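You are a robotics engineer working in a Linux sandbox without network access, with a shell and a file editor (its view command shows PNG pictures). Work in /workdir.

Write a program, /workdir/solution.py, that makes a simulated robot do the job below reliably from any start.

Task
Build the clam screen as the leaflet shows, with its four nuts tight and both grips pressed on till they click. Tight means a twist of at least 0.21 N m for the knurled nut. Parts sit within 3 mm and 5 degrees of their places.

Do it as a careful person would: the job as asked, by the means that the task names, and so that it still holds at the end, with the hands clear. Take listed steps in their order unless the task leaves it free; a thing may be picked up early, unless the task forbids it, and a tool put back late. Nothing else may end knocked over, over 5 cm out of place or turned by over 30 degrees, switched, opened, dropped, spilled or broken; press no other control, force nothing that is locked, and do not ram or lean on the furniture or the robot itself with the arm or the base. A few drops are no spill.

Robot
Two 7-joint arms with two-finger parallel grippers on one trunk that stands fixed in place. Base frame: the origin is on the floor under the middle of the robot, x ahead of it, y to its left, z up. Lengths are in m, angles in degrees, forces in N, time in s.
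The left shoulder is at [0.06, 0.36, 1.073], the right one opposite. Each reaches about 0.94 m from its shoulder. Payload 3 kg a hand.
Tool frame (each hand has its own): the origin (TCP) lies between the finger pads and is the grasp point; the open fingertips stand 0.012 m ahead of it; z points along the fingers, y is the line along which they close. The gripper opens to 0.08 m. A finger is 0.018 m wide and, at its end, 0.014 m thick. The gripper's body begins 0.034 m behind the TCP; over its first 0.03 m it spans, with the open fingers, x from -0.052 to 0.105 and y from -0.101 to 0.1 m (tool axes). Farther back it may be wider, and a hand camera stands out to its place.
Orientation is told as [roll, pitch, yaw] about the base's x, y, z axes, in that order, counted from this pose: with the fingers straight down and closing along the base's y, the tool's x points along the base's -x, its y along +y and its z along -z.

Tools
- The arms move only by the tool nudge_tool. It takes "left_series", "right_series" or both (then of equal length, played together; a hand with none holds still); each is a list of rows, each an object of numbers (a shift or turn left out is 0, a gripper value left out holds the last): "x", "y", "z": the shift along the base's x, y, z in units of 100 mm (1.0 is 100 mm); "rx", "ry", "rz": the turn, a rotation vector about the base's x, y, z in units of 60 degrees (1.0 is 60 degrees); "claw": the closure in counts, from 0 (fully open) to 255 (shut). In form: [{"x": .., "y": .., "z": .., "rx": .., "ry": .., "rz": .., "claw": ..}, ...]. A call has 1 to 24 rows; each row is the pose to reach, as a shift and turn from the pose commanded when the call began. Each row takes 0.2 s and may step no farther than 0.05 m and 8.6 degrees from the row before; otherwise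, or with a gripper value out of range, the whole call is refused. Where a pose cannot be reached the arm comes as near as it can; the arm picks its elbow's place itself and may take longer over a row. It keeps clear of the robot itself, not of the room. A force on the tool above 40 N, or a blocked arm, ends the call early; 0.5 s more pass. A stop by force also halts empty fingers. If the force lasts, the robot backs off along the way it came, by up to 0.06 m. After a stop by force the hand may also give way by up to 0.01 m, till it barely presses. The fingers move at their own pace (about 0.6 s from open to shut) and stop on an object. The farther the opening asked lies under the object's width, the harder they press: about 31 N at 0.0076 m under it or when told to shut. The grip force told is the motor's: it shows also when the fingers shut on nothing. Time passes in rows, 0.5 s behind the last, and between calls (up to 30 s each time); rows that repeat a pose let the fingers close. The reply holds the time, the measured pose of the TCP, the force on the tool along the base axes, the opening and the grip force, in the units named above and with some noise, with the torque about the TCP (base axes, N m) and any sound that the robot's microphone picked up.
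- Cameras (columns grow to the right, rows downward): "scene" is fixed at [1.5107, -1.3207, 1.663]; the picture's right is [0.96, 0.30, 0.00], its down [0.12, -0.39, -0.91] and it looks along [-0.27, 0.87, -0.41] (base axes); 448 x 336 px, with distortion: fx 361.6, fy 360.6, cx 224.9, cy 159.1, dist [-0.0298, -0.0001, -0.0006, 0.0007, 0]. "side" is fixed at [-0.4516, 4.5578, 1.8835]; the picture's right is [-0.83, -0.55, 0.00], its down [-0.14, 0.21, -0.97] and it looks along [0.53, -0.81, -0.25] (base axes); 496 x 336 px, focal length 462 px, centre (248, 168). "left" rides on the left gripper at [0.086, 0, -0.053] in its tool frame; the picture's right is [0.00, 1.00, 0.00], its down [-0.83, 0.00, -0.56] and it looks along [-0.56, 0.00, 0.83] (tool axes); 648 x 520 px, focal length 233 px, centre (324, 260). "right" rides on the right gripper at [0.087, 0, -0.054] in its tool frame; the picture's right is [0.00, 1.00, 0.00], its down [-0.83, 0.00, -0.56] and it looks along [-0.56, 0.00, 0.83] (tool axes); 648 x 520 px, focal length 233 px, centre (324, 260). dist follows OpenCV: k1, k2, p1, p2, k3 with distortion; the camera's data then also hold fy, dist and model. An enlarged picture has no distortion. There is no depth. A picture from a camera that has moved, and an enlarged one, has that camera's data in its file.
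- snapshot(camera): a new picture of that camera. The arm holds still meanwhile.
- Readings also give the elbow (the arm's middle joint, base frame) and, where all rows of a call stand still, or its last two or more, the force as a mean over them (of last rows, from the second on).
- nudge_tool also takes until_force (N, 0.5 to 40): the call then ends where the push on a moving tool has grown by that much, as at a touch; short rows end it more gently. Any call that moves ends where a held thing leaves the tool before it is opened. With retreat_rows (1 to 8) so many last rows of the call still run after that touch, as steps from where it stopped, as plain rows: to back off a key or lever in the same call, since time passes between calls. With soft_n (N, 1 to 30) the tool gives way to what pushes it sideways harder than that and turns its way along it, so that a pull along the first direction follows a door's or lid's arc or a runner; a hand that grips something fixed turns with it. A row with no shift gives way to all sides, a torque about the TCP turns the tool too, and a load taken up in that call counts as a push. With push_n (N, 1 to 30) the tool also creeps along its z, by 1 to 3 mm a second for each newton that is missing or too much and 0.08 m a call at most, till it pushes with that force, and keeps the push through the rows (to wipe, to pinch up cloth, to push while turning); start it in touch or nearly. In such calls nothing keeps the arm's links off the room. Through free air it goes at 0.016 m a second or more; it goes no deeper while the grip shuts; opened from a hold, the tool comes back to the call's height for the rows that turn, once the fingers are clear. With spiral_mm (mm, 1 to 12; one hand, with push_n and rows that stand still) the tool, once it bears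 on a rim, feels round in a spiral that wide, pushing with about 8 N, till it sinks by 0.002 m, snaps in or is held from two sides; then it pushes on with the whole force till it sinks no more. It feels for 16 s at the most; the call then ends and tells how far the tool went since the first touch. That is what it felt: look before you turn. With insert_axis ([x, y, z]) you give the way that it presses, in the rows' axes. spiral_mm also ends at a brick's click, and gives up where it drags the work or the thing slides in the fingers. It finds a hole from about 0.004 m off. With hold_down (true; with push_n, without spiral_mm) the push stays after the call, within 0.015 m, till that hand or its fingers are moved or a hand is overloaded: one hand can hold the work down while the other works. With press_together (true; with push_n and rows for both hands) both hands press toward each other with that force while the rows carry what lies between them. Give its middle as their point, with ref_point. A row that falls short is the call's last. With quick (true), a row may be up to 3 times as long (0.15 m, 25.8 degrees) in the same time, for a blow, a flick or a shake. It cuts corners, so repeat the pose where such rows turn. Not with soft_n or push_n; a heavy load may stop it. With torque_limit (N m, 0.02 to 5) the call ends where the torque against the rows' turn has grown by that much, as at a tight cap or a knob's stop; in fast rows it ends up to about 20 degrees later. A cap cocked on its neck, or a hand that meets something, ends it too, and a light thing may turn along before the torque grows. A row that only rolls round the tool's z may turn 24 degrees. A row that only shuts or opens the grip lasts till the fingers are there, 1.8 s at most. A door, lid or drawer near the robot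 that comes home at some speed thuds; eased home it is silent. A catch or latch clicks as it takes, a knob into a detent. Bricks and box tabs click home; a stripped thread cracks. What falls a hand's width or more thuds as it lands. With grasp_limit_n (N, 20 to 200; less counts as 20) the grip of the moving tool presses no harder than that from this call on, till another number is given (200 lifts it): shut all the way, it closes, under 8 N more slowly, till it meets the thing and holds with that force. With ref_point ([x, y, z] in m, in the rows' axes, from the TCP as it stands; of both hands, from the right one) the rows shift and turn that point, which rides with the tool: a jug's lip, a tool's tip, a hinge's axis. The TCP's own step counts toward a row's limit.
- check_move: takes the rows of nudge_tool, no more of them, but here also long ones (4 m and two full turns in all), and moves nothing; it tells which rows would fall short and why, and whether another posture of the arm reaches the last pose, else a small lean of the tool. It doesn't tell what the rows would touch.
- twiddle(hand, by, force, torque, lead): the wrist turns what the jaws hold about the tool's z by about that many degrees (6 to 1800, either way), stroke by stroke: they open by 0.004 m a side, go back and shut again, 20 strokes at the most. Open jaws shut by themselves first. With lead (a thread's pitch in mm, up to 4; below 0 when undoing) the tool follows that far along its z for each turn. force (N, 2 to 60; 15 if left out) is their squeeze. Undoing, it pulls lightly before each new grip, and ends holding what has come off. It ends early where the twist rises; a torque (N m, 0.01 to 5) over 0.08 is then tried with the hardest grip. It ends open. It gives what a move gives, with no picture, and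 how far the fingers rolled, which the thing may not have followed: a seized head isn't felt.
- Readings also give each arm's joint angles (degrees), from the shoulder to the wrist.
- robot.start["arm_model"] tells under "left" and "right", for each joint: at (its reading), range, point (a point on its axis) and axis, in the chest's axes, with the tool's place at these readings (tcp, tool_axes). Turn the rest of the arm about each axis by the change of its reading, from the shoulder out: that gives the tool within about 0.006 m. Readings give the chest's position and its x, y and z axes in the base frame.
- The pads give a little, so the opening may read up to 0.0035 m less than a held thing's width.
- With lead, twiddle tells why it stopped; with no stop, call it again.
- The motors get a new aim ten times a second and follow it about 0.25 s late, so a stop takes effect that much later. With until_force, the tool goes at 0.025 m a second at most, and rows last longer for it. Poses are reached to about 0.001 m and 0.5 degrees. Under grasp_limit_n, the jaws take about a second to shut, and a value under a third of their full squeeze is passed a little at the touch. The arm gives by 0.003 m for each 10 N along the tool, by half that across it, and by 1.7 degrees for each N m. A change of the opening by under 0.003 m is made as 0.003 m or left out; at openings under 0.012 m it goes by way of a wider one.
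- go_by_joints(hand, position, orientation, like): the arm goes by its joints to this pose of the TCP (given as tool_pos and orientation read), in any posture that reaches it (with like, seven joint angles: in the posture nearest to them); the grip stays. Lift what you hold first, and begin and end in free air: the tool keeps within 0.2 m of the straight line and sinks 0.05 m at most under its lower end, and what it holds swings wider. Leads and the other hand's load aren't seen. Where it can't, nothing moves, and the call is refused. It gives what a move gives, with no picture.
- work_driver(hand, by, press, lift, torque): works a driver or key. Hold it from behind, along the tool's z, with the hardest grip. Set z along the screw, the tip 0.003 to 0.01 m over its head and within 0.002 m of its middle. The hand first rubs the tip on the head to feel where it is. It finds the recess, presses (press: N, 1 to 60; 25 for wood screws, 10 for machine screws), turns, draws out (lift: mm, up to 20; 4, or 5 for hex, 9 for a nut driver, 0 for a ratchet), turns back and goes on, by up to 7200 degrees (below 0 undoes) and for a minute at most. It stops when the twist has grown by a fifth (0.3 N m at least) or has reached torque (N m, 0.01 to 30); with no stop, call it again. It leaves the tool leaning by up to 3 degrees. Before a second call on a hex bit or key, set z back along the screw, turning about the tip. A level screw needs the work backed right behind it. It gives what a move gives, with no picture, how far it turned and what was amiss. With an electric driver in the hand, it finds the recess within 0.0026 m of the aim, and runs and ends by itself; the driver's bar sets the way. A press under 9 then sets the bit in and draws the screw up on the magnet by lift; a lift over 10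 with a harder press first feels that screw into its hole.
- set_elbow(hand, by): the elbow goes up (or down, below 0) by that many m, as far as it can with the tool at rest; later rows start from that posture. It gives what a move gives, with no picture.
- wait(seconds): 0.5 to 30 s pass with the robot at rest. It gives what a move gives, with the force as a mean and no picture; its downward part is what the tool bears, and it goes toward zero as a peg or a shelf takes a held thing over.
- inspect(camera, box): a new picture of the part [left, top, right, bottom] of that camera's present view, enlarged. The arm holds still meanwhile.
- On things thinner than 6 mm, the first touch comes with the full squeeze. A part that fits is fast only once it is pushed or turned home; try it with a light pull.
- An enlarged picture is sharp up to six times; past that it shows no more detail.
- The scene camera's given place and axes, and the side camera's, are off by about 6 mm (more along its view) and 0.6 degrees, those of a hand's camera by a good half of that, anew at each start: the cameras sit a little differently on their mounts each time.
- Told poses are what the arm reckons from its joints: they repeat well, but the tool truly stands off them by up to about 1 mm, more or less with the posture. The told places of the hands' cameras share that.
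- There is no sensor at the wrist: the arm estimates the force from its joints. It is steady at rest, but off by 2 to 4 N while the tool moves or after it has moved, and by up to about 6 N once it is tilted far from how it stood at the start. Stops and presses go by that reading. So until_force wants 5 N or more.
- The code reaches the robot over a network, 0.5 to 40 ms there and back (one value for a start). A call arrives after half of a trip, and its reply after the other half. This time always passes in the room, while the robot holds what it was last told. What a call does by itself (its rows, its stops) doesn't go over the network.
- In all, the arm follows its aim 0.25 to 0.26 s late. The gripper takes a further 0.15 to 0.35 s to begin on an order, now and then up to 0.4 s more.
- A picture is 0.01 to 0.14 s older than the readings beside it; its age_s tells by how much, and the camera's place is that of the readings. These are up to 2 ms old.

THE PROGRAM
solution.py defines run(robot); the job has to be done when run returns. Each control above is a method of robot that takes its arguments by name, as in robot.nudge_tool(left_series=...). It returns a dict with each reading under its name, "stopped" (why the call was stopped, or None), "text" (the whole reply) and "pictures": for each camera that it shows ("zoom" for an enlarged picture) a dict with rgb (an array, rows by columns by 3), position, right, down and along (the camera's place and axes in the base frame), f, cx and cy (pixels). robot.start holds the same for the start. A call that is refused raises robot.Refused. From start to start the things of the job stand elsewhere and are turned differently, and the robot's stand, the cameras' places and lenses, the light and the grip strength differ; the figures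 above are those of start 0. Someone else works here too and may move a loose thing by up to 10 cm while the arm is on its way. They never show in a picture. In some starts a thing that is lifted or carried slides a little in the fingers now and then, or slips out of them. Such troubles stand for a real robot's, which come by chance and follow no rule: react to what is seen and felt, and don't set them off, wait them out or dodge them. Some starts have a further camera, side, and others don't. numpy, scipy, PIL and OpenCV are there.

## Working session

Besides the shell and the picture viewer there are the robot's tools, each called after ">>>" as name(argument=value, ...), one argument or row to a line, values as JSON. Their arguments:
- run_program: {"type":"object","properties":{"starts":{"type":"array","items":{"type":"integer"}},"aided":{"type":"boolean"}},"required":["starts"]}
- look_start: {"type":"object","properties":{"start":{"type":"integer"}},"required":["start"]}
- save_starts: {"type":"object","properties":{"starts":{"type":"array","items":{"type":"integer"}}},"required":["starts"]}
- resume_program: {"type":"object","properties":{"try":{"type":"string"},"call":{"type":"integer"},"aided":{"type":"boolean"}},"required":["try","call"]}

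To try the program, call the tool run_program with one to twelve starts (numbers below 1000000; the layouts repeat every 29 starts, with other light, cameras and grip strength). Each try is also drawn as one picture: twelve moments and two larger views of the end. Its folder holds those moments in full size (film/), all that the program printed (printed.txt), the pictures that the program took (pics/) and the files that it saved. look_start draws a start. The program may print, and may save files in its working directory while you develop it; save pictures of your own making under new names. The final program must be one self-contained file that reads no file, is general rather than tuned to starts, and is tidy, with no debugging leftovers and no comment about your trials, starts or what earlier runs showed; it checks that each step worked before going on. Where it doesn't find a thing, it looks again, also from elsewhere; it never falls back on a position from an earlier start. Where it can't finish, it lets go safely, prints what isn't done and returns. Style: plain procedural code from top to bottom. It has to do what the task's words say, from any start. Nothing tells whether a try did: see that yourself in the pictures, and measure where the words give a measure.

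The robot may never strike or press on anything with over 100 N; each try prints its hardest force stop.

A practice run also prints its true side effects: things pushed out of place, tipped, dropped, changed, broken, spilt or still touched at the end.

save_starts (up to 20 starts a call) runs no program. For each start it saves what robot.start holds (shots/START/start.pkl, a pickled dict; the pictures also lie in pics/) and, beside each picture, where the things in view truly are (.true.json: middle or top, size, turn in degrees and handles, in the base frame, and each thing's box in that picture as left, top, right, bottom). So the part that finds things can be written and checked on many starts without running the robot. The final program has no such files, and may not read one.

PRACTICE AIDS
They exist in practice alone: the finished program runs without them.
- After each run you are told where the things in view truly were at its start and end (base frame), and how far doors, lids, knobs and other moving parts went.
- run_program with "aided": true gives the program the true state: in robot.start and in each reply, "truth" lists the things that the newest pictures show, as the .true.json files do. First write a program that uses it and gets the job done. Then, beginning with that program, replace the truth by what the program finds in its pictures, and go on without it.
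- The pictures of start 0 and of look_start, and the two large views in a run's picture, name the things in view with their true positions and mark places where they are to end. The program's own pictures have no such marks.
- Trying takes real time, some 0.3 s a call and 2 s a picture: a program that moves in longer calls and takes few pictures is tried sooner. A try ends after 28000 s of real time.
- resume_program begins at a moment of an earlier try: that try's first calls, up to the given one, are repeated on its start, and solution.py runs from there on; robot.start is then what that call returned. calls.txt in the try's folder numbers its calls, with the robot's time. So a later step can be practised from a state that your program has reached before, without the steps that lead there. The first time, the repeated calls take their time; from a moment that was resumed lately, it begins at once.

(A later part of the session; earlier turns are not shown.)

```bash
cd /workdir && cat src/40_fit.py src/50_find.py
```

```text
# ---------------------------------------------------------------- fitting outlines

def make_part(kind, x, y, z, yaw):
    return dict(kind=kind, at=np.array([x, y, z]), axes=spin(yaw))


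def make_frame(place, rise=0.):
    return make_part('frame', *place[:2], TABLE + 0.01 + rise, place[2])


def place_of(part):
    return np.r_[part['at'][:2], heading(part['axes'][:, 0])]


def placed(part, points):
    return part['at'] + np.asarray(points) @ part['axes'].T


def corners(part):
    return placed(part, (np.indices((2, 2, 2)).reshape(3, -1).T - 0.5) * SIZE[part['kind']])


def apart(one, other):
    """How far two places of a part differ, at its ends."""
    ends = np.array([[1, 0, 0], [-1, 0, 0]]) * SIZE[one['kind']][0] / 2 * (one['kind'] != 'nut')
    return np.linalg.norm(placed(one, ends) - placed(other, ends), axis=1).max()


def rim_of(kind):
    """Points on a part's outline: x, y, the outward direction, and the outline's lowest and highest z."""
    length, width, height = SIZE[kind]
    if kind == 'grip':
        return None
    if kind == 'nut':
        return np.array([[*towards(a)[:2] * 0.0135, *towards(a)[:2], -0.003, 0.009] for a in range(0, 360, 15)])
    if kind == 'frame':
        rows = [(u, 0.085 + s * 0.0115, 0, s) for u in np.arange(0.008, 0.121, 0.016) for s in (1, -1)]
        rows += [(0.138 + s * 0.0115, v, s, 0) for v in np.arange(0.012, 0.065, 0.01) for s in (1, -1)]
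        levels = 0.009, 0.009
    elif kind == 'bar':
        rows = [(u, 0.005, 0, 1) for u in np.arange(0.004, 0.07, 0.008)] + [(0.0955, 0.0007, 1, 0)]
        levels = 0.0024, 0.0024
    else:
        along = [0.0165 + 0.033 * i + 0.004 * k for i in range(3) for k in range(-2, 3)] + list(np.arange(0.108, 0.145, 0.005))
        rows = [(u, width / 2, 0, 1) for u in along] + [(length / 2, v, 1, 0) for v in (0.002, 0.007)]
        levels = -height / 2 + 0.002 * (kind == 'red'), height / 2
    return np.array([(a * x, b * y, a * nx, b * ny, *levels) for x, y, nx, ny in rows for a in (1, -1) for b in (1, -1)])


def strip_rims(kind):
    """A strip's outline with its two holes, for close views."""
    top = SIZE[kind][2] / 2
    holes = [(*(towards(a)[:2] * 0.0035 + (u, 0)), *-towards(a)[:2], top, top)
             for u in (-0.135, 0.135) for a in range(0, 360, 30)]
    return [(np.concatenate([rim_of(kind), holes]), (kind,))]


def flat_outline(rim, eye):
    """Points of a rim as they bound the part from the eye, with the outline's direction and the outward one."""
    facing = ((eye[:2] - rim[:, :2]) * rim[:, 2:4]).sum(1) > 0
    outward = rim[:, 2:5] * [1, 1, 0]
    return np.c_[rim[:, :2], np.where(facing, rim[:, 4], rim[:, 5])], np.cross(UP, outward), outward


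def grip_outline(eye):
    """The same for a grip, which is round."""
    axis, near = np.array([1., 0, 0]), unit(eye * [0, 1, 1])
    side = np.cross(axis, near)
    rows = []
    for u in np.arange(-0.024, 0.028, 0.004):
        radius = np.interp(u, (-0.026, -0.015, 0.003), (0.0125, 0.0125, 0.011))
        cos = min(radius / (eye @ near), 1)
        for outward in (near * cos + sign * side * math.sqrt(1 - cos ** 2) for sign in (1, -1)):
            rows.append((axis * u + outward * radius, axis, outward))
    for sign, circles in ((1, [(0.03, 0.011)]), (-1, [(-0.03, 0.0085), (-0.026, 0.0125)])):
        for offset in np.linspace(-0.006, 0.006, 5):
            points = [axis * u + side * offset + near * half * math.sqrt(radius ** 2 - offset ** 2)
                      for u, radius in circles for half in (1, -1)]
            point = max(points, key=lambda p: sign * unit(p - eye)[0])
            rows.append((point, unit(np.cross(axis, point)), axis * sign))
    return np.array(rows).transpose(1, 0, 2)


def edge_marks(view, image, part, rim, span):
    """The picture's edges near the outline: outline points, edge points, normals of their sight planes, grain."""
    eye = (view['eye'] - part['at']) @ part['axes']
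    local, tangent, outward = grip_outline(eye) if rim is None else flat_outline(rim, eye)
    points, tangent, outward = placed(part, local), tangent @ part['axes'].T, outward @ part['axes'].T
    normal = unit(np.cross(tangent, points - view['eye']))
    normal *= np.sign((normal * outward).sum(1))[:, None]
    grain = np.abs((points - view['eye']) @ view['axes'][:, 2]) / view['f']
    offsets = np.linspace(-1, 1, 61) * (span + 4 * grain[:, None])
    probes = points[:, None] + normal[:, None] * offsets[..., None]
    shift = (tangent * np.minimum(3 * grain, 0.002)[:, None])[:, None]
    profile = np.mean([sample(view, image, probes + shift * d) for d in np.linspace(-1, 1, 5)], 0)
    drop = ndimage.gaussian_filter1d(-np.gradient(profile, axis=1), 2, axis=1)
    best = (drop * (1 - 0.3 * np.linspace(-1, 1, 61) ** 2))[:, 5:-5].argmax(1) + 5
    near = np.abs(offsets - np.take_along_axis(offsets, best[:, None], 1)) < np.maximum(2.5 * grain, span / 5)[:, None]
    mass = np.maximum(drop, 0) * near
    edge = (mass * offsets).sum(1) / (mass.sum(1) + 1e-6)
    visible = in_sight(view, probes[:, ::10]).all(1)
    return local[visible], (points + normal * edge[:, None])[visible], normal[visible], grain[visible], mass.sum(1)[visible]


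def fit(views, part, span, slack=(0.0005, 0.2), rims=None, drift=0.02):
    """The part moved onto its outline in the views, with the share of the outline that was seen.

    `slack` tells how far its height (m) and its tilt (degrees) may be off, `drift` how far its place.
    """
    rims = rims or [(rim_of(part['kind']), (MATERIAL[part['kind']],))]
    layers = [(view, layer(view, materials), rim) for view in views for rim, materials in rims]
    doubt = np.array([drift, drift, slack[0], 1e-4, math.radians(slack[1]), 1e-4 if part['kind'] == 'nut' else 10 * drift, 2e-4])
    total = np.zeros(7)
    for reach in (span, span, span / 2, 0.0015, 0.0015):
        marks = [edge_marks(view, image, part, rim, reach) for view, image, rim in layers]
        local, edge, normal, grain, mass = (np.concatenate(column) for column in zip(*marks))
        if len(local) < 6:
            return dict(part, seen=0., miss=1.)
        gap = ((edge - placed(part, local)) * normal).sum(1)
        normal = normal @ part['axes']
        terms = np.c_[normal, np.cross(local, normal), grain / 0.001]
        noise = 0.00015 + 0.4 * grain + 0.0003 * np.abs(normal[:, 2])
        trust = ramp(mass, 0.2, 0.5) / noise ** 2
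        step = np.zeros(7)
        for scale in np.geomspace(reach + 0.001, 0.0003, 8):
            weight = trust / (1 + ((gap - terms @ step) / (scale + noise)) ** 2) ** 2
            matrix = terms.T @ (terms * weight[:, None]) + np.diag(doubt ** -2)
            step = np.linalg.solve(matrix, terms.T @ (gap * weight) - np.r_[total[:6], 0] / doubt ** 2)
        total += step
        part = dict(part, at=placed(part, step[:3]), axes=part['axes'] @ turn(step[3:6]))
    miss = np.abs(gap - terms @ step) / noise
    return dict(part, seen=float(np.mean((miss < 2) & (mass > 0.3))), miss=float(np.mean(np.minimum(miss, 2) ** 2)))


# ---------------------------------------------------------------- finding the parts

def find_nuts(views, on_table):
    brass = chart(views, 0.731, 'brass')
    spots = matches(brass, brass, lambda a, b: (np.hypot(a, b) < 0.012, np.abs(np.hypot(a, b) - 0.021) < 0.003),
                    0.025, 12, 0.35, on_table)
    spots = [spot for i, spot in enumerate(spots) if all(math.dist(spot[:2], other[:2]) > 0.02 for other in spots[:i])]
    return [fit(views, make_part('nut', x, y, 0.729, 0), 0.006, (0.003, 0.1)) for x, y, _, _ in spots]


def nut_shape(tilt):
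    """A nut's disc and collar, each as the points of its two rims, about the nut's middle."""
    circle = np.array([towards(a) for a in range(0, 360, 20)])
    pieces = [np.r_[circle * radius + UP * low, circle * radius + UP * high]
              for radius, low, high in ((0.0135, -0.003, 0.009), (0.0065, -0.009, -0.003))]
    return np.array(pieces) @ turn([0, math.radians(tilt), 0]).T


def rest_height(kind, tipped=0):
    """How high the middle of a small part lies over the table; a nut may be tipped back by some degrees."""
    return -nut_shape(TILT[kind] - tipped)[..., 2].min() if kind in TILT else SIZE[kind][2] / 2


def fit_lie(views, nut, span, bias):
    """Of the ways in which a nut can lie, on the table or on other things, the one that best fills its silhouettes.

    `bias` is the share by which another way must do better than upright on the table.
    """
    ticks = np.arange(-span - 0.03, span + 0.0301, 0.001)
    lies = [(kind, nut['axes'] @ spin(yaw)) for kind in TILT for yaw in (range(0, 360, 8) if TILT[kind] % 180 else (0,))]
    shapes = {kind: nut_shape(TILT[kind]) for kind in TILT}
    evidence = [layer(view, ('brass',)) - (1 - layer(view, ('brass',))) * (1 - 0.7 * layer(view, ('steel', 'blue', 'red')))
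                for view in views]
    found = []
    for level in TABLE + np.array([0, 0.012, 0.02, 0.028, 0.038, 0.045]):
        plane = at_height(nut['at'], level + 0.01) + np.stack(np.broadcast_arrays(ticks[:, None], ticks[None], 0.), -1)
        weights = [(in_sight(view, plane) / (view['eye'][2] - level - 0.01) ** 2).astype(np.float32) for view in views]
        brass = [sample(view, image, plane) * weight for view, image, weight in zip(views, evidence, weights)]
        for kind, axes in lies[int(level > TABLE):]:
            part = dict(kind=kind, at=at_height(nut['at'], level - shapes[kind][..., 2].min()), axes=axes)
            masks = np.zeros((len(views), 61, 61), np.float32)
            for view, mask in zip(views, masks):
                for piece in on_plane(view, project(view, placed(part, shapes[kind])), level + 0.01) - nut['at']:
                    cv2.fillConvexPoly(mask, cv2.convexHull(np.rint(piece[:, 1::-1] * 16000 + 480).astype(np.int32)), 1, shift=4)
            score = sum(cv2.matchTemplate(image, mask, cv2.TM_CCORR) for image, mask in zip(brass, masks))
            i, j = np.unravel_index(score.argmax(), score.shape)
            area = sum((weight[i:i + 61, j:j + 61] * mask).sum() for weight, mask in zip(weights, masks))
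            part.update(at=at_height(plane[i + 30, j + 30], part['at'][2]), seen=float(score.max() / (area + 1)))
            found.append((score.max() * (1 - bias * (kind != 'nut') - 0.03 * (level > TABLE)), part))
    best = max(f[0] for f in found)  #D
    note('lie', {k: '%.3f' % (max(f[0] for f in found if f[1]['kind'] == k) / best) for k in TILT})  #D
    return max(found, key=lambda entry: entry[0])[1]


def fit_grip(views, grip, span):
    """Fits a grip both ways round and keeps the better one."""
    both = [fit(views, dict(grip, axes=grip['axes'] @ spin(yaw)), span, (0.0005, 0.5)) for yaw in (0, 180)]
    both[0]['other'], both[1]['other'] = both[1]['miss'], both[0]['miss']  #D
    return min(both, key=lambda part: part['miss'])


def find_grips(views, on_table):
    black = chart(views, 0.732, 'black') * np.where(on_table, 1, 0.5).astype(np.float32)
    taken = np.maximum(black, chart(views, 0.74, 'red', 'blue') * on_table)
    spots = matches(black, taken, oblong(0.058, 0.02, 0.012, True), 0.048, 4, 0.45, on_table)
    return [dict(fit_grip(views, make_part('grip', x, y, 0.732, yaw), 0.005), score=score) for x, y, yaw, score in spots]


def misfit(views, strip):
    """Share of a notched strip's silhouette in which the views disagree with it."""
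    edges = np.r_[-0.148, [0.033 * i + d for i in range(-3, 4) for d in (-0.005, 0.005)], 0.148]
    boxes = [[(u, v, z) for u in ends for v in (-0.011, 0.011) for z in (-0.008, 0 if i % 2 else 0.008)]
             for i, ends in enumerate(zip(edges, edges[1:]))]
    boxes = placed(strip, np.array(boxes) @ turn([math.pi / 2 * (strip['kind'] == 'tipped'), 0, 0]))
    probes = placed(strip, lattice((-0.12, 0.12), (-0.025, 0.025), (0, 0), step=0.0007))[None, ::3]
    wrong, count = 0, 1
    for view in views:
        shape = np.zeros(view['rgb'].shape[:2], np.uint8)
        for box in np.clip(project(view, boxes) - 0.5, -2e3, 2e3):
            cv2.fillConvexPoly(shape, cv2.convexHull(np.rint(box * 16).astype(np.int32)), 1, shift=4)
        inner, outer = (sample(view, f(shape, None), probes) > 0 for f in (cv2.erode, cv2.dilate))
        blue, visible = sample(view, layer(view, ('blue',)), probes) > 0.5, in_sight(view, probes)
        wrong += (visible & np.where(blue, ~outer, inner)).sum()
        count += (visible & outer).sum()
    return wrong / count


def fit_notched(views, strip, span):
    """Fits a notched strip upright and on either side, and keeps the best."""
    fits = [fit(views, dict(strip, kind=kind, axes=strip['axes'] @ spin(yaw)), span, (0.02, 5))
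            for kind, yaw in (('blue', 0), ('tipped', 0), ('tipped', 180))]
    note('lie', ['%.3f %.2f' % (misfit(views, part), part['seen']) for part in fits])  #D
    return min(fits, key=lambda part: misfit(views, part) + 0.003 * (part['kind'] == 'tipped'))


def find_strips(views, on_table, kind):
    image = chart(views, 0.738, kind) * on_table
    spots = matches(image, image, oblong(0.296, 0.018, 0.012), 0.162, 2, 0.4, on_table)
    strips = [fit(views, make_part(kind, x, y, 0.736, yaw), 0.012, (0.02, 5)) for x, y, yaw, _ in spots]
    return [fit_notched(views, strip, 0.005) for strip in strips] if kind == 'blue' else strips


def find_bars(views, on_table):
    steel = chart(views, 0.738, 'steel') * (1 - cv2.dilate(chart(views, 0.738, 'blue'), disc(0.008)))
    thin = steel - cv2.morphologyEx(steel, cv2.MORPH_OPEN, disc(0.009))
    inland = on_table & (ndimage.minimum_filter(S['top'], (1, 15)) > 0.013)
    spots = matches(thin, thin, oblong(0.19, 0.008, 0.008), 0.105, 9, 0.42, inland)
    return [dict(fit(views, make_part('bar', x, y, 0.738, yaw), 0.008, (0.02, 5)), score=score) for x, y, yaw, score in spots]


def built(*kinds):
    """The seats that hold their part."""
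    return [seat for seat in S['seats'] if seat['filled'] and seat['kind'] in (kinds or NEEDED)]


def loose(*kinds):
    return [part for part in S['loose'] if part['kind'] in kinds]


def frame_rims():
    """Outline of the frame, with the topmost strip in place of a long side that is covered."""
    rim = rim_of('frame')
    rims = []
    for v in (-0.085, 0.085):
        for seat in [seat for seat in built('blue', 'red') if seat['at'][1] * v > 0][-1:]:
            rims.append((rim_of(seat['kind']) + [0, v, 0, 0, seat['at'][2], seat['at'][2]], (seat['kind'],)))
            rim = rim[(rim[:, 3] == 0) | (rim[:, 1] * v < 0)]
    return rims + [(rim, ('steel',))]


def find_frame(views):
    image = chart(views, 0.74, 'steel', 'blue', 'red')
    for x, y, yaw, _ in matches(image, image, ring, 0.2, 1, 0.3, S['top'] > 0.03):
        before = heading(S['frame']['axes'][:, 0]) if 'frame' in S else 90
        frame = fit(views, make_frame((x, y, before + wrap(yaw - before, 180))), 0.008, rims=frame_rims())
        if frame['seen'] > 0.4:
            return frame
    raise Trouble('the frame is not in sight')


def on_frame(seat, frame=None):
    frame = frame or S['frame']
    return dict(seat, at=placed(frame, seat['at']), axes=frame['axes'] @ seat['axes'])


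def footprint(part, margin):
    local = np.abs((GRID - at_height(part['at'], 0)) @ spin(heading(part['axes'][:, 0])))
    return (local[..., 0] < SIZE[part['kind']][0] / 2 + margin) & (local[..., 1] < SIZE[part['kind']][1] / 2 + margin)


def is_seated(views, seat):
    """Whether the views show a part in its seat; a nut or grip that is out of their sight counts as it did before."""
    goal = on_frame(seat)
    if seat['kind'] in ('nut', 'grip'):
        rise, radius, material = (0.007, 0.009, 'brass') if seat['kind'] == 'nut' else (0.02, 0.005, 'black')
        probes = goal['at'] + UP * rise + np.array([[towards(a) * radius for a in range(0, 360, 30)]])
        shares = [sample(view, layer(view, (material,)), probes).mean() for view in views if in_sight(view, probes).all()]
        note('seated', seat['kind'], np.round(shares, 2))  #D
        return bool(min(shares) > 0.6) if shares else seat['filled']
    found = fit(views, goal, 0.005, (0.001, 0.5))
    aside = np.abs((corners(found) - corners(goal)) @ goal['axes'][:, 1]).max()
    note('seated', seat['kind'], len(views), '%.2f %.1f' % (found['seen'], aside * 1000))  #D
    return found['seen'] > 0.35 and aside < 0.005


def resting(part):
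    """The part, raised where it would reach into the table."""
    return dict(part, at=at_height(part['at'], max(part['at'][2], TABLE + SIZE[part['kind']][2] / 2 - 0.0005)))


def next_seat():
    return next((seat for seat in S['seats'] if not (seat['filled'] and seat['fast'])), None)


def without(views, seats):
    return [dict(view, hidden=[corners(on_frame(seat)) for seat in seats]) for view in views]


def find_loose(views, kind):
    on_table = S['top'] > 0
    if kind == 'bar':
        return find_bars(without(views, built('bar')), on_table & (np.min([reach_from(hand, GRID) for hand in SIDE], 0) < 0.92))
    if kind == 'nut':
        views = without(views, built('nut'))
        nuts = [fit_lie(views, nut, 0.02, 0.03) for nut in find_nuts(views, on_table | on_table.any(1)[:, None])]
        return [dict(nut, score=on_table[cell_of(nut['at'])]) for nut in nuts]
    if kind == 'grip':
        return find_grips(without(views, built()), on_table)
    return find_strips(without(views, built(kind)), on_table, kind)


def take_stock(views):
    """Finds the frame, the loose parts and what else stands on the table."""
    S['frame'] = find_frame(views)
    seat = next_seat()
    if seat:
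        seat['filled'] = is_seated(views, seat)
    S['loose'] = []
    for kind in NEEDED:
        missing = NEEDED[kind] - len(built(kind))
        kept = []
        for part in sorted(find_loose(views, kind) if missing else [], key=lambda part: -part['seen'] - part.get('score', 0)):
            if part['seen'] > 0.35 and all(np.linalg.norm(part['at'] - other['at']) > 0.012 for other in kept):
                kept.append(resting(part))
        S['loose'] += kept[:missing]
    views = without(views, built())
    racks = chart(views, 0.73, 'black') * (S['top'] > 0.006) > 0.5
    for part in [S['frame']] + loose('grip'):
        racks &= ~footprint(part, 0.006)
    bare = chart(views, TABLE, 'table', 'red', 'blue', 'black')
    behind = (GRID[..., 0] > 0.85) & (S['top'] > 0).any(0)
    tall = cv2.morphologyEx(((bare < 0.5) & behind).astype(np.uint8), cv2.MORPH_OPEN, disc(0.025)) > 0
    S['ground'] = np.where(tall & ~footprint(S['frame'], 0.01), 0.95, np.where(ndimage.binary_opening(racks), 0.732, TABLE))
    note('stock', brief(S['frame']), ''.join(part['kind'][:2] + ' ' for part in S['loose']), [errors(part) for part in S['loose']])  #D
```

```bash
cd /workdir && cat src/60_plan.py
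```

```text
# ---------------------------------------------------------------- room for the hands

def lattice(*spans, step):
    return np.stack(np.meshgrid(*[np.linspace(a, b, 1 + math.ceil((b - a) / step)) for a, b in spans]), -1).reshape(-1, 3)


def stamp(top, points):
    np.maximum.at(top, cell_of(points), points[:, 2])


def solid(part):
    points = lattice(*[(-size / 2, size / 2) for size in SIZE[part['kind']]], step=0.0016)
    if part['kind'] == 'nut':
        points = points[np.hypot(points[:, 0], points[:, 1]) < 0.0141]
    if part['kind'] == 'frame':
        points = points[(np.abs(points[:, 0]) > 0.126) | (np.abs(points[:, 1]) > 0.073)]
        points = np.concatenate([points] + [lattice((u - r, u + r), (v - r, v + r), (z, z), step=0.0016)
                                            for u, v, r, z in STUDS + PEGS])
    return placed(part, points)


def heights(parts):
    top = S['ground'].copy()
    for part in parts:
        stamp(top, solid(part))
    return top


def things(but=None):
    return [part for part in S['loose'] if part is not but] + [S['frame']] + [on_frame(seat) for seat in built()]


def finger_points(width):
    return np.array([(x, sign * (width / 2 + t * thickness), z) for x in (-0.009, -0.003, 0.003, 0.009) for sign in (1, -1)
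                     for z, thickness in ((0.012, 0.014), (0.002, 0.015), (-0.008, 0.018), (-0.02, 0.024), (-0.03, 0.028))
                     for t in (0, 0.25, 0.5, 0.75, 1)])


BODY = np.concatenate([
    lattice((-0.021, 0.021), (-0.101, 0.101), (-0.034, -0.034), step=0.008),
    lattice((-0.032, 0.032), (-0.103, 0.103), (-0.055, -0.055), step=0.008),
    lattice((0.08, 0.095), (-0.017, 0.017), (-0.048, -0.048), step=0.008),
    lattice((0.035, 0.105), (-0.017, 0.017), (-0.062, -0.062), step=0.008),
    lattice((0.113, 0.113), (-0.017, 0.017), (-0.09, -0.076), step=0.008),
    lattice((-0.052, -0.03), (-0.03, 0.03), (-0.09, -0.043), step=0.008),
    [(*towards(a)[:2] * radius, z) for a in range(0, 360, 10)
     for radius, z in ((0.048, -0.11), (0.06, -0.15), (0.09, -0.2), (0.08, -0.25))]])


def room(top, poses, width):
    """Height by which the hand clears everything in each pose, less the margins wanted."""
    points, axes = np.array([p for p, _ in poses]), np.array([r for _, r in poses])
    least = []
    for shape, spread, margin in ((finger_points(width), 3, 0.0012), (BODY, 7, 0.005)):
        hand = points[:, None] + shape @ axes.transpose(0, 2, 1)
        least.append((hand[..., 2] - ndimage.maximum_filter(top, spread)[cell_of(hand)]).min(1) - margin)
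    return np.minimum(*least)


def strain(hand, poses, top, width):
    """Cost of each pose: infinite where the hand doesn't fit or reach, small where it does with ease and hasn't failed."""
    cost = np.full(len(poses), np.inf)
    free = np.flatnonzero(room(top, poses, width) > 0)
    if len(free):
        slack = postures(hand, [poses[i] for i in free])[1]
        cost[free] = np.where(slack > 1, (np.maximum(25 - slack, 0) / 12) ** 2 + ramp(slack, 60, 0) / 4, np.inf)
    points, axes = np.array([p for p, _ in poses]), np.array([r for _, r in poses])
    for _, point, tried in [entry for entry in S['tried'] if entry[0] == hand]:
        cost += 2 * ramp(np.linalg.norm(points - point, axis=1), 0.016, 0.006) * ramp(angle_between(axes, tried), 40, 0)
    return cost


def reach_from(hand, points):
    return np.hypot(points[..., 0] - 0.06, points[..., 1] - 0.36 * SIDE[hand])


# ---------------------------------------------------------------- where the frame goes

def frame_points(places, local):
    """World points of the frame's local points, for each place (x, y, yaw)."""
    cos, sin = np.cos(np.radians(places[..., 2:])), np.sin(np.radians(places[..., 2:]))
    u, v = np.asarray(local).T[:2]
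    return np.stack([places[..., :1] + cos * u - sin * v, places[..., 1:2] + sin * u + cos * v], -1)


def stretch(places):
    """The longest reach that building on the frame asks of an arm there."""
    studs = frame_points(places, STUDS)
    strips = reach_from('left', frame_points(places, [(u, v) for v in (-0.085, 0.085) for u in (-0.06, 0.06)]))
    bars = reach_from('right', frame_points(places, [(-0.099, 0), (0.099, 0)])) - 0.03
    return np.max([np.minimum(reach_from('left', studs), reach_from('right', studs)).max(-1),
                   strips.reshape(-1, 2, 2).min(-1).max(-1), bars.max(-1)], 0)


def movable(part):
    return part['kind'] in ('grip', *TILT) and not part.get('stuck')


def plan_slide():
    """The best straight slide of the frame: its places along the way, or None if none helps."""
    start = place_of(S['frame'])
    fixed = heights([part for part in S['loose'] if not movable(part)]) > TABLE + 0.001
    gap = ndimage.distance_transform_edt(~fixed) * CELL
    outline = lattice((-0.15, 0.15), (-0.097, 0.097), (0, 0), step=0.008)
    outline = outline[(np.abs(outline[:, 0]) > 0.149) | (np.abs(outline[:, 1]) > 0.096)]
    places = np.stack(np.meshgrid(np.arange(0.58, 0.9, 0.005), np.arange(-0.25, 0.2, 0.01), start[2] + np.arange(-100, 101, 2.5)),
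                      -1).reshape(-1, 3)
    places = places[stretch(places) < min(stretch(start[None])[0] - 0.005, 0.83)]
    cells = cell_of(frame_points(places, outline))
    clear, inland = gap[cells].min(1), S['top'][cells].min(1)
    cost = (np.maximum(stretch(places), 0.745) + 0.02 * np.hypot(*(places - start)[:, :2].T)
            + 0.00005 * np.abs(places[:, 2] - start[2])
            + 0.3 * np.maximum(0.025 - clear, 0) + 0.3 * np.maximum(0.012 - inland, 0))
    for part in filter(movable, S['loose']):
        cost += 0.002 * (np.linalg.norm(frame_points(places, outline[::3]) - part['at'][:2], axis=-1).min(1) < 0.04)
    cost[(clear < 0.008) | (inland <= 0)] = np.inf
    tight = min(gap[cell_of(frame_points(start, outline))].min() - 0.002, 0.008)
    for i in np.argsort(cost)[:np.isfinite(cost).sum()]:
        way = np.linspace(start, places[i], 25)
        if gap[cell_of(frame_points(way, outline))].min() >= tight:
            return way
    return None


def hand_cloud(point, axes):
    arm = [(0, 0, -z) for z in (0.2, 0.25, 0.3)]
    return point + np.concatenate([BODY[::5], arm]) @ axes.T


def plan_drag(first, last):
    """Poses at which the two hands take a post each, and hold it at the end, to slide the frame between two places."""
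    frames = [make_frame(place) for place in (first, last)]
    tops = [heights(S['loose'] + [frame] + [on_frame(seat, frame) for seat in built()]) for frame in frames]
    options = {}
    for hand in SIDE:
        options[hand] = []
        for u, v, _, tip in STUDS + PEGS:
            ends = [placed(frame, (u, v, tip - (0.008 if built() or not v else 0.018))) for frame in frames]
            ahead = bearing(hand, ends[0])
            grips = [(tool(ahead + side * SIDE[hand], pitch), abs(pitch) / 100)
                     for side in range(0, 241, 30) for pitch in (-20, 0, 15, 30, 42)]
            cost = np.array([extra for _, extra in grips])
            for end, top in zip(ends, tops):
                near = np.linalg.norm(GRID[..., :2] - end[:2], axis=-1) < 0.009
                cost += strain(hand, [(end, axes) for axes, _ in grips], np.where(near, TABLE, top), 0.024)
            options[hand] += [(c, ends, axes) for c, (axes, _) in zip(cost, grips) if np.isfinite(c)]
    pairs = [(left[0] + right[0] + 10 * max(0.27 - np.linalg.norm(left[1][0] - right[1][0]), 0), left[1:], right[1:])
             for left in options['left'] for right in options['right']
             if np.linalg.norm(left[1][0] - right[1][0]) > 0.15 and all(left[1][i][1] > right[1][i][1] + 0.1 for i in (0, 1))]
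    for _, left, right in sorted(pairs, key=lambda pair: pair[0]):
        if all(cdist(hand_cloud(left[0][i], left[1]), hand_cloud(right[0][i], right[1])).min() > 0.07 for i in (0, 1)):
            return dict(left=left, right=right)
    return None


# ---------------------------------------------------------------- how to hold a part

def make_hold(kind, along, side, pitch, roll, tip, opening, cost):
    """A way to hold a part, as its place in the tool's frame.

    The fingertips stand `tip` above its middle and `along` towards the camera's side.
    A round part may be taken with the hand turned about it; `level` gives its axes with that turn taken out.
    """
    axes = tool(side, pitch, roll)
    rise = tip + 0.012 * math.cos(math.radians(pitch)) + 0.009 * abs(math.sin(math.radians(pitch)))
    tcp = along * towards(side) - rise * tool(side, 0, roll)[:, 2]
    square = {'nut': side, 'upturned': 180 * (pitch > 0)}.get(kind, side - wrap(side, 90))
    width = SIZE[kind][int(square % 180 != 90)]
    return dict(kind=kind, at=-axes.T @ tcp, axes=axes.T, level=tool(square, pitch).T, tcp=tcp, width=width,
                opening=width + opening, cost=cost + (0.014 - opening) * 100)


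def levelled(hold):
    return dict(hold, axes=hold['level'])


def holds_for(kind, building):
    """The ways to hold a part for building it in, or for only moving it."""
    if kind == 'nut' and building:
        rows = [(0, side, 0, 0, -0.0065, 0) for side in range(0, 360, 15)]
    elif kind == 'nut':
        rows = [(along, side, pitch, 0, -0.0065, abs(pitch) / 60 + abs(along) * 250)
                for along in (-0.004, 0, 0.004) for side in range(0, 360, 10) for pitch in (-15, 0, 20, 35, 45)]
    elif kind == 'upturned':
        rows = [(along, side, pitch, 0, -0.0065, 3 * (-30 < pitch < 48) + abs(along) * 250)
                for along in (-0.004, 0, 0.004) for side in range(0, 360, 10) for pitch in (-30, -15, 0, 20, 35, 48)]
    elif kind in FALLEN:
        rows = [(along + 0.006 * towards(side)[0], side + askew, pitch, 0, 0.0025 - rest_height(kind),
                 3 * ((side, pitch) not in ((0, -30), (180, 48))) + abs(askew) / 8 + abs(along) * 500)
                for along in (-0.004, 0, 0.004) for side in range(0, 360, 90 if kind == 'on edge' else 180)
                for askew in range(-24, 25, 8) for pitch in (-30, -15, 0, 20, 35, 48)]
    elif kind == 'grip' and building:
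        rows = [(0.011, 180, pitch, roll, -0.009, abs(pitch + 25) / 10 + abs(roll) / 10)
                for pitch in (-30, -25, -18) for roll in (-12, 0, 12)]
    elif kind == 'grip':
        rows = [(along, side, pitch, roll, -0.008, abs(pitch) / 60 + abs(roll) / 20 + abs(along) * 60)
                for along in (-0.019, -0.01, 0, 0.01, 0.019) for side in (0, 180) for pitch in (-20, 0, 20, 35, 45)
                for roll in (-18, 0, 18)]
        rows += [(along, side, pitch, 0, -0.008, 1 + abs(pitch) / 60 + abs(along) * 250)
                 for along in (-0.008, -0.004, 0, 0.004, 0.008) for side in (90, 270) for pitch in (-20, 0, 20, 35, 45)]
    elif kind == 'tipped':
        rows = [(along, side, pitch, 0, tip, abs(pitch) / 25 + abs(along) * 20 + tip * 100) for side in (0, 180)
                for along in (-0.115, -0.0825, -0.05, -0.0165, 0.0165, 0.05, 0.0825, 0.115)
                for pitch in (-8, 0, 8) for tip in (0.004, 0.006)]
    elif kind == 'bar':
        rows = [(along, side, pitch, roll, tip, abs(pitch) / 20 + abs(roll) / 15 + cost + (tip + 0.006) * 200)
                for along, cost in ((-0.045, 6), (-0.015, 0.9), (0, 0.3), (0.008, 0), (0.02, 0.5), (0.045, 5))
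                for side in (0, 180) for pitch in (-12, 0, 15)
                for roll in (-23, -18, -10, 0, 10, 18, 23) for tip in (-0.006, -0.004)]
    else:
        tip = -0.006 if kind == 'blue' else -0.003
        rows = [(along, side, pitch, 0, tip + less, abs(pitch) / 25 + cost + less * 1000) for side in (0, 180)
                for along, cost in ((0.144, 12), (0.135, 10), (0.12, 8), (0.1, 3), (0.0825, 0.8), (0.066, 0.3), (0.05, 0),
                                    (0.0165, 2), (-0.0165, 3), (-0.05, 4), (-0.0825, 9), (-0.115, 13))
                for pitch in (-22, -15, -8, 0, 10, 20, 30, 40) for less in (0, 0.002)]
    return [make_hold(kind, *row[:5], opening, row[5]) for row in rows for opening in (0.014, 0.007)]


def tool_pose(part, hold):
    axes = part['axes'] @ hold['axes'].T
    return part['at'] - axes @ hold['at'], axes


def carried(hand):
    point, axes = pose(hand)
    return dict(S['hold'][hand], at=point + axes @ S['hold'][hand]['at'], axes=axes @ S['hold'][hand]['axes'])


def ways_to_take(hand, part, building):
    """The holds with which the hand gets at the part where it lies, each with its whole cost, best first."""
    top = heights(things(but=part))
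    holds = holds_for(part['kind'], building)
    ways = []
    for opening in set(hold['opening'] for hold in holds):
        some = [hold for hold in holds if hold['opening'] == opening]
        poses = [tool_pose(part, hold) for hold in some]
        cost = strain(hand, poses, top, opening) + 3 * reach_from(hand, part['at'])
        ways += [dict(hold, cost=hold['cost'] + c) for hold, c in zip(some, cost) if np.isfinite(c)]
    return sorted(ways, key=lambda hold: hold['cost'])


def best_way(hand, holds, goals, top):
    """The cheapest (cost, hold, goal) that sets a part down at one of the goals."""
    pairs = [(hold, goal) for hold in holds for goal in goals]
    if not pairs:
        return np.inf, None, None
    poses = [tool_pose(dict(goal, at=goal['at'] + UP * 0.003), levelled(hold)) for hold, goal in pairs]
    cost = strain(hand, poses, top, holds[0]['width'] + 0.006) + [hold['cost'] + goal.get('cost', 0) for hold, goal in pairs]
    return cost.min(), *pairs[cost.argmin()]


def free_spots(part, mover, user, top, keep_out):
    """Places to which one arm can move a small part, handy for the arm that will take it next, each with its cost."""
    radius = max(SIZE[part['kind']]) / 2
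    gap = ndimage.distance_transform_edt(~((top > TABLE + 0.001) | keep_out | footprint(part, 0))) * CELL - radius
    inland = S['top'] - radius - 0.03 * (part['kind'] in FALLEN)
    reach = reach_from(user, GRID)
    cost = (100 * np.maximum(0.035 - gap, 0) + 50 * np.maximum(0.03 - inland, 0) + 30 * np.maximum(reach - 0.72, 0)
            + 10 * np.maximum(0.56 - reach, 0) + 2 * np.linalg.norm(GRID[..., :2] - part['at'][:2], axis=-1))
    cost[(gap < 0.008) | (inland < 0.008) | (reach > 0.78) | (reach_from(mover, GRID) > 0.85)] = np.inf
    spots = []
    while len(spots) < 14 and np.isfinite(cost.min()):
        cell = np.unravel_index(cost.argmin(), cost.shape)
        spots.append((GRID[cell], cost[cell]))
        cost[np.linalg.norm(GRID - GRID[cell], axis=-1) < 0.05] = np.inf
    return spots


def shift_goals(part, mover, user, top, keep_out):
    """Poses in which to set a small part down, each with its cost and with how the part will lie `after` that.

    A fallen nut is best tipped back as far as a hand can lean: an upturned one then stands on edge, any other upright.
    """
    kind = part['kind']
    if kind == 'grip':
        turns = [(yaw, 0, min(abs(yaw), 100) / 50) for yaw in (0, 30, -30, 60, -60, 90, -90, 135, -135, 180)]
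    else:
        turns = [(yaw, tipped, 0 if tipped else 8) for yaw in range(0, 360, 45) for tipped in {0, min(TILT[kind], 78)}]
    goals = []
    for spot, cost in free_spots(part, mover, user, top, keep_out):
        for yaw, tipped, extra in turns:
            lie = kind if not tipped else 'on edge' if kind == 'upturned' else 'nut'
            after = make_part(lie, *spot[:2], TABLE + rest_height(lie), bearing(user, spot) + yaw)
            goals.append(dict(kind=kind, at=at_height(spot, TABLE + rest_height(kind, tipped)), after=after, cost=cost + extra,
                              axes=after['axes'] @ turn([0, -math.radians(tipped), 0])))
    for lie in {goal['after']['kind'] for goal in goals} & {'grip', 'on edge'}:
        some = [goal for goal in goals if goal['after']['kind'] == lie]
        hold = min(holds_for(lie, True), key=lambda hold: hold['cost'])
        poses = [tool_pose(goal['after'], hold) for goal in some]
        for goal, cost in zip(some, strain(user, poses, ndimage.maximum_filter(top, 5), hold['opening'])):
            goal['cost'] += min(cost, 5)
    return goals
```

```bash
cd /workdir && cat src/70_handle.py
```

```text
# ---------------------------------------------------------------- getting about

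def home(hand):
    return np.array([0.45, 0.42 * SIDE[hand], 1.05]), tool(90 * SIDE[hand])


def load_points(hand):
    """Points of the hand and of what it holds, in the tool's frame."""
    shapes = [BODY[::3], finger_points(0.08)]
    if S['hold'][hand]:
        length, width, height = SIZE[S['hold'][hand]['kind']]
        box = lattice((-length / 2, length / 2), (-width / 2, width / 2), (-height / 2, height / 2), step=0.03)
        shapes.append(placed(S['hold'][hand], box))
    return np.concatenate(shapes)


def route(hand, stations, step):
    poses, start = [], S['aim'][hand]
    for station in stations:
        if np.linalg.norm(station[0] - start[0]) > 1e-4 or not np.allclose(station[1], start[1], atol=1e-3):
            poses += path(hand, start, station, step)
            start = station
    return poses + [stations[-1]]


def travel(hand, point, axes, width=None):
    """Rises clear of the work, crosses over, drawing the arm in where it must, and comes down to the pose."""
    for other in SIDE:
        if other != hand and np.linalg.norm(point - home(hand)[0]) > 0.001:
            park(other)
    shape = load_points(hand)
    tall = ndimage.maximum_filter(S['ground'], 15) > 0.9
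    ends = [S['aim'][hand], (np.array(point, float), axes)]
    near_by = np.linalg.norm(ends[0][0] - ends[1][0]) < 0.15 and angle_between(ends[0][1], ends[1][1]) < 15
    safe = (0.812 if built('grip') else 0.79) + (0.02 if S['hold'][hand] else 0)
    for pull in (0, 0.05, 0.1, 0.15, 0.2):
        inward = [towards(bearing(hand, p)) * (0 if near_by else np.clip(reach_from(hand, p) - 0.76 + 2 * pull, 0, 0.1 + pull))
                  for p, _ in ends]
        gates = [(p - shift, r) for (p, r), shift in zip(ends, inward)]
        swept = np.array([p + shape @ r.T for p, r in path(hand, *gates, 0.02)])
        if not tall[cell_of(swept)].any():
            break
    level = safe + max(-(shape @ r.T)[:, 2].min() for _, r in path(hand, *gates, 1) + ends)
    stations = [(at_height(p, max(p[2], level)), r) for p, r in (ends[0], *gates, ends[1])] + ends[1:]
    stopped = play({hand: route(hand, stations, 0.03 if S['hold'][hand] else 0.045)}, width)['stopped']
    if stopped:
        raise Trouble(stopped)
    settle(hand)


def park(hand):
    """Takes the hand home, by the joints where its posture is in the way."""
    if np.linalg.norm(S['aim'][hand][0] - home(hand)[0]) < 0.01:
        return
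    try:
        travel(hand, *home(hand))
    except Trouble:
        if pose(hand)[0][2] < 0.84 or not repose(hand, *home(hand)):
            raise
    if np.abs(postures(hand, [home(hand)])[0][0] - reading(hand, 'joint angles')).max() > 25:
        repose(hand, *home(hand))


def survey_views(shift=0.):
    views = []
    for hand in sorted(SIDE, key=lambda hand: -np.linalg.norm(S['aim'][hand][0] - home(hand)[0])):
        for y in (0., 0.34):
            travel(hand, (0.63 + shift, (y + shift) * SIDE[hand], 1.03 - shift / 2), tool(0, 28), 0.08)
            views.append(look(hand))
    return views


def calibrate(hand, marks):
    """Finds how the hand's camera sits on its mount from the holes of the nuts, seen from all round."""
    sign = SIDE[hand]
    plans = []
    for mark in sorted(marks, key=lambda mark: np.linalg.norm(marks - mark, axis=1).sum()):
        poses = []
        for side, pitch, roll, pixel in ((20, 42, 0, (324, 280)), (20, 0, 0, (324, 110)), (60, 0, 25, (450, 260)),
                                         (100, 0, -25, (200, 260)), (130, 30, 0, (324, 130)), (180, -25, 0, (324, 280)),
                                         (180, 0, 0, (324, 110)), (240, 0, 0, (324, 280))):
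            axes = tool(bearing(hand, mark) + side * sign, pitch, roll * sign)
            point = eye_pose(mark, axes, 0.1, pixel)[0]
            ray = eye_pose(mark, axes, 1.1, pixel)[0] - point
            poses.append((point + ray * max(0.06, (0.84 - point[2]) / ray[2]), axes))
        plans.append([p for p, slack in zip(poses, postures(hand, poses)[1]) if slack > 5 and p[0][0] < 0.82])
    sights = []
    for point, axes in max(plans, key=len):
        travel(hand, point, axes)
        view = look(hand)
        for i, mark in enumerate(marks):
            if in_sight(view, mark + lattice((-0.02, 0.02), (-0.02, 0.02), (0, 0), step=0.02)[None]).all():
                found = hole_at(view, mark, 0.014)
                if found is not None and np.linalg.norm(found - view['eye']) < 0.35:
                    sights.append((view, i, project(view, found), np.linalg.norm(found - view['eye']) / view['f']))

    def misses(x):
        places = marks + np.c_[x[7:].reshape(-1, 2), np.zeros(len(marks))]
        seen = [(project(mounted(view, x), places[i]) - pixel) * scale / 0.0003 for view, i, pixel, scale in sights]
        return np.concatenate(seen + [x / np.r_[[0.005] * 3, [0.01] * 3, 0.002, [0.02] * (len(x) - 7)]])

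    result = least_squares(misses, np.zeros(7 + 2 * len(marks)), loss='soft_l1', x_scale=1e-3)
    doubt = np.sqrt(np.diag(np.linalg.inv(result.jac.T @ result.jac)))  #D
    e = np.hypot(*result.fun[:2 * len(sights)].reshape(-1, 2).T) * 0.3  #D
    note('cal', hand, [len(p) for p in plans], len(sights), (result.x[:3] * 1000).round(1), np.degrees(result.x[3:6]).round(2), 'dz %.1f' % (result.x[6] * 1000), 'res %.2f %.2f' % (np.median(e), e.max()), 'sd', (doubt[:7] * 1000).round(1))  #D
    S['mount'][hand], S['sag'][hand] = result.x[:6], result.x[6]
    S['aim'][hand] = pose(hand)


# ---------------------------------------------------------------- taking and setting down

def close_views(hand, part, point, axes):
    """Pictures from beside and from above a grasp, where the hand then stays.

    A fallen nut, and the near end of a strip, are first seen from straight above.
    """
    above = point + UP * 0.085
    aside = unit(at_height(axes[:, 1], 0)) * 0.07
    behind = above - at_height(axes[:, 2], 0) * 0.06
    poses = [(min(behind + aside, behind - aside, key=lambda p: reach_from(hand, p)), axes), (above, axes)]
    if part['kind'] in ('blue', 'red', *FALLEN):
        ends = placed(part, np.outer((1, -1), (0.1 * (part['kind'] not in FALLEN), 0, 0)))
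        mark = ends[reach_from(hand, ends).argmin()]
        overhead = [eye_pose(mark, tool(bearing(hand, mark) + 20 * SIDE[hand], pitch), 0.2) for pitch in (35, 15)]
        poses = [spot for spot, slack in zip(overhead, postures(hand, overhead)[1]) if slack > 15][:1] + poses
    views = []
    for spot in poses:
        travel(hand, *spot, 0.08)
        views.append(look(hand))
    return views


def refit(views, part):
    """The part as close views show it; one that is about at the table's height rests on it."""
    if part['kind'] in TILT:
        part = fit_lie(views, part, 0.03 if part['kind'] in FALLEN else 0.012, 0)
    if part['kind'] in FALLEN:
        return part
    if part['kind'] in ('blue', 'tipped'):
        found = fit_notched(views, part, 0.007)
    elif part['kind'] == 'grip':
        found = fit_grip(views, part, 0.006)
    else:
        found = fit(views, part, 0.007, (0.003, 0.1) if part['kind'] == 'nut' else (0.02, 5))
    rest = {'nut': 0.729, 'grip': 0.732, 'tipped': 0.731}.get(found['kind'], 0)
    if abs(found['at'][2] - rest) < 0.004:
        found = fit(views, dict(found, at=at_height(found['at'], rest)), 0.003, (0.00002, 0.1))
    if part['kind'] != 'nut' or views[-1]['tool'][1][2, 2] > -0.95:
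        return resting(found)
    hole = hole_at(views[-1], found['at'] + UP * 0.009, 0.003)
    return dict(found, seen=found['seen'] * (found['miss'] < 0.8)) if hole is None else dict(found, at=hole - UP * 0.009)


def take(hand, part, hold):
    """Looks closely at a loose part, grips it and checks the grip; False if it lies otherwise than planned."""
    found = refit(close_views(hand, part, *tool_pose(part, hold)), part)
    note('take', hand, brief(part), '->', brief(found), errors(found), 'hold', hold['at'], hold['opening'], hold['cost'])  #D
    if found['seen'] < 0.45:
        S['tried'].append((hand, *tool_pose(part, hold)))
        raise Trouble('a %s is not where it was seen' % NAME[part['kind']])
    planned, planned_axes = tool_pose(part, hold)
    part.update(found)
    point, axes = tool_pose(part, hold)
    change = max(np.linalg.norm(point - planned) / 0.012, angle_between(axes, planned_axes) / 9)
    fits = np.isfinite(strain(hand, [(point, axes)], heights(things(but=part)), hold['opening'])[0])
    if part['kind'] != hold['kind'] or change > (2.5 if fits else 1):
        return False
    S['tried'].append((hand, point, axes))
    move(hand, point + UP * 0.03, axes, hold['opening'], step=0.015)
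    if advance(hand, point, step=0.005, until_force=9) and pose(hand)[0][2] > point[2] + 0.003:
        raise Trouble('the fingers do not get round the %s' % NAME[part['kind']])
    S['loose'] = [other for other in S['loose'] if other is not part]
    S['hold'][hand] = levelled(hold)
    S['origin'][hand] = carried(hand)
    set_jaws(hand, 0)
    show(hand, 'gripped')  #D
    check_hold(hand)
    return True


def check_hold(hand):
    if abs(reading(hand, 'gripper_width') + 0.001 - S['hold'][hand]['width']) > 0.004:
        raise Trouble('the fingers do not hold the %s' % NAME[S['hold'][hand]['kind']])


def lift(hand):
    move(hand, S['aim'][hand][0] + UP * 0.02, step=0.005)
    check_hold(hand)


def let_go(hand, play_room):
    set_jaws(hand, min(reading(hand, 'gripper_width') + 0.001 + play_room, 0.08))
    S['hold'][hand] = None
    move(hand, S['aim'][hand][0] + UP * 0.04, step=0.02)


def carry(hand, goal):
    """Carries what the hand holds to a free place and lowers it there."""
    point, axes = tool_pose(goal, S['hold'][hand])
    travel(hand, point + UP * 0.035, axes)
    if reading(hand, 'gripper_width') < 0.002:
        raise Trouble('the %s has left the fingers' % NAME[goal['kind']])
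    advance(hand, point + UP * 0.0005, step=0.004, until_force=7)
    show(hand, 'set')  #D


def set_down(hand, goal):
    carry(hand, goal)
    S['loose'].append(goal.get('after', goal))
    let_go(hand, 0.012)


def stand_up(strip):
    """Lays a tipped strip across the frame, rolled so far that it sinks onto its base as the fingers open."""
    goals = []
    for sign in [np.sign(seat['at'][1]) for seat in S['seats'] if seat['kind'] == 'blue' and not seat['filled']]:
        flat = S['frame']['axes'] @ spin(90 - 90 * sign)
        edge, axes = placed(S['frame'], (0, 0.062 * sign, 0.01)), flat @ turn([math.radians(42), 0, 0])
        goals.append(dict(kind='tipped', at=edge + axes @ (0, 0.008, 0.011), axes=axes,
                          after=dict(kind='blue', at=edge + flat @ (0, -0.011, 0.008), axes=flat)))
    top = heights(things(but=strip))
    cost, hold, goal, hand = min([(*best_way(hand, ways_to_take(hand, strip, False), goals, top), hand) for hand in SIDE],
                                 key=lambda plan: plan[0])
    if not np.isfinite(cost):
        raise Trouble('a notched strip cannot be stood up')
    note('standup', cost, hand, brief(goal), hold['at'])  #D
    if take(hand, strip, hold):
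        lift(hand)
        S['tried'].append((hand, *tool_pose(goal, hold)))
        carry(hand, goal)
        look(hand)  #D
        for width in (0.025, 0.04, 0.06):
            set_jaws(hand, width)
        S['hold'][hand] = None
        look(hand)  #D
        move(hand, S['aim'][hand][0] - S['aim'][hand][1][:, 2] * 0.05, step=0.01)
        S['loose'].append(goal['after'])


def shift_part(part, users, keep_out):
    """Moves a small part to a free spot, handy for the first of the arms `users` that it can; False if there is no way."""
    top = heights(things(but=part))
    ways = {hand: ways_to_take(hand, part, False)[:30:3] for hand in SIDE if reach_from(hand, part['at']) < 0.89}
    for user in users:
        plans = [(*best_way(hand, ways[hand], shift_goals(part, hand, user, top, keep_out), top), hand) for hand in ways]
        cost, hold, goal, hand = min(plans, key=lambda plan: plan[0], default=(np.inf,) * 4)
        if np.isfinite(cost):
            note('shift', user, cost, brief(goal), goal['after']['kind'])  #D
            if take(hand, part, hold):
                lift(hand)
                set_down(hand, goal)
            return True
    return False


def drag_frame(first, last, grips):
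    """Takes a post of the frame in each hand and slides it from one place to the other."""
    for hand in SIDE:
        park(hand)
    starts = {hand: (ends[0], axes) for hand, (ends, axes) in grips.items()}
    together({hand: (point + UP * 0.1, axes) for hand, (point, axes) in starts.items()}, 0.04, 0.08)
    frame = fit([look(hand) for hand in SIDE], S['frame'], 0.006, rims=frame_rims())
    note('drag', brief(S['frame']), brief(frame), last)  #D
    if frame['seen'] < 0.35 or apart(frame, S['frame']) > 0.006:
        raise Trouble('the frame is not where it was seen')
    posts = {hand: (point - S['frame']['at']) @ S['frame']['axes'] for hand, (point, _) in starts.items()}
    first = np.r_[frame['at'][:2], first[2] + wrap(heading(frame['axes'][:, 0]) - first[2])]

    def poses_at(place, rise):
        frame = make_frame(place, rise)
        return {hand: (placed(frame, posts[hand]), starts[hand][1]) for hand in SIDE}

    together(poses_at(first, 0.04), 0.015, 0.026)
    together(poses_at(first, 0), 0.005, until_force=10)
    play({hand: [S['aim'][hand]] * 4 for hand in SIDE}, 0)
    for hand in SIDE: show(hand, 'post')  #D
    if not all(0.002 < reading(hand, 'gripper_width') < 0.011 for hand in SIDE):
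        raise Trouble('the fingers missed a post of the frame')
    count = 3 + int((np.hypot(*(last - first)[:2]) + 0.003 * abs(last[2] - first[2])) / 0.009)
    way = [poses_at(first, 0.004)] * 2 + [poses_at(place, 0.004) for place in np.linspace(first, last, count)]
    way += [poses_at(last, 0.002), poses_at(last, 0)]
    stopped = play({hand: [poses[hand] for poses in way] for hand in SIDE})['stopped']
    for hand in SIDE: show(hand, 'dragged')  #D
    if stopped:
        raise Trouble(stopped)
    play({hand: [S['aim'][hand]] * 4 for hand in SIDE}, 0.026)
    together(poses_at(last, 0.1), 0.03)
    S['frame'] = make_frame(last)
    S['frame'] = fit([look(hand) for hand in SIDE], S['frame'], 0.008, rims=frame_rims())
    note('dragged', brief(S['frame']))  #D
    together({hand: home(hand) for hand in SIDE}, 0.045)


def together(goals, step, width=None, **options):
    series = {hand: path(hand, S['aim'][hand], goal, step) for hand, goal in goals.items()}
    count = max(map(len, series.values())) + 1
    series = {hand: poses + poses[-1:] * (count - len(poses)) for hand, poses in series.items()}
    stopped = play(series, width, **options)['stopped']
    if stopped:
        raise Trouble(stopped)


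def bring_frame():
    """Slides the frame to where the arms can work on it, clearing its way first; tells whether anything was moved."""
    for count in range(12):
        start = place_of(S['frame'])
        way = plan_slide() if stretch(start[None])[0] > 0.775 else None
        if way is None:
            return count > 0
        swept = np.any([footprint(make_frame(place), 0.012) for place in way], 0)
        in_way = [part for part in filter(movable, S['loose']) if (footprint(part, 0) & swept).any()]
        if in_way:
            in_way.sort(key=lambda part: -part['at'][1])
            part = next((part for part in in_way if any(ways_to_take(hand, part, False) for hand in SIDE)), in_way[0])
            middle = np.median([other['at'][1] for other in loose(part['kind'])])
            users = ['left', 'right'] if part['at'][1] > middle else ['right', 'left']
            part['stuck'] = not shift_part(part, users, ndimage.binary_dilation(swept, iterations=3))
            continue
        for last in way[:3:-4]:
            grips = abs(last[2] - start[2]) < 50 and plan_drag(start, last)
            if grips:
                drag_frame(start, last, grips)
                break
        else:
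            raise Trouble('the hands cannot get at the frame')
    return True
```

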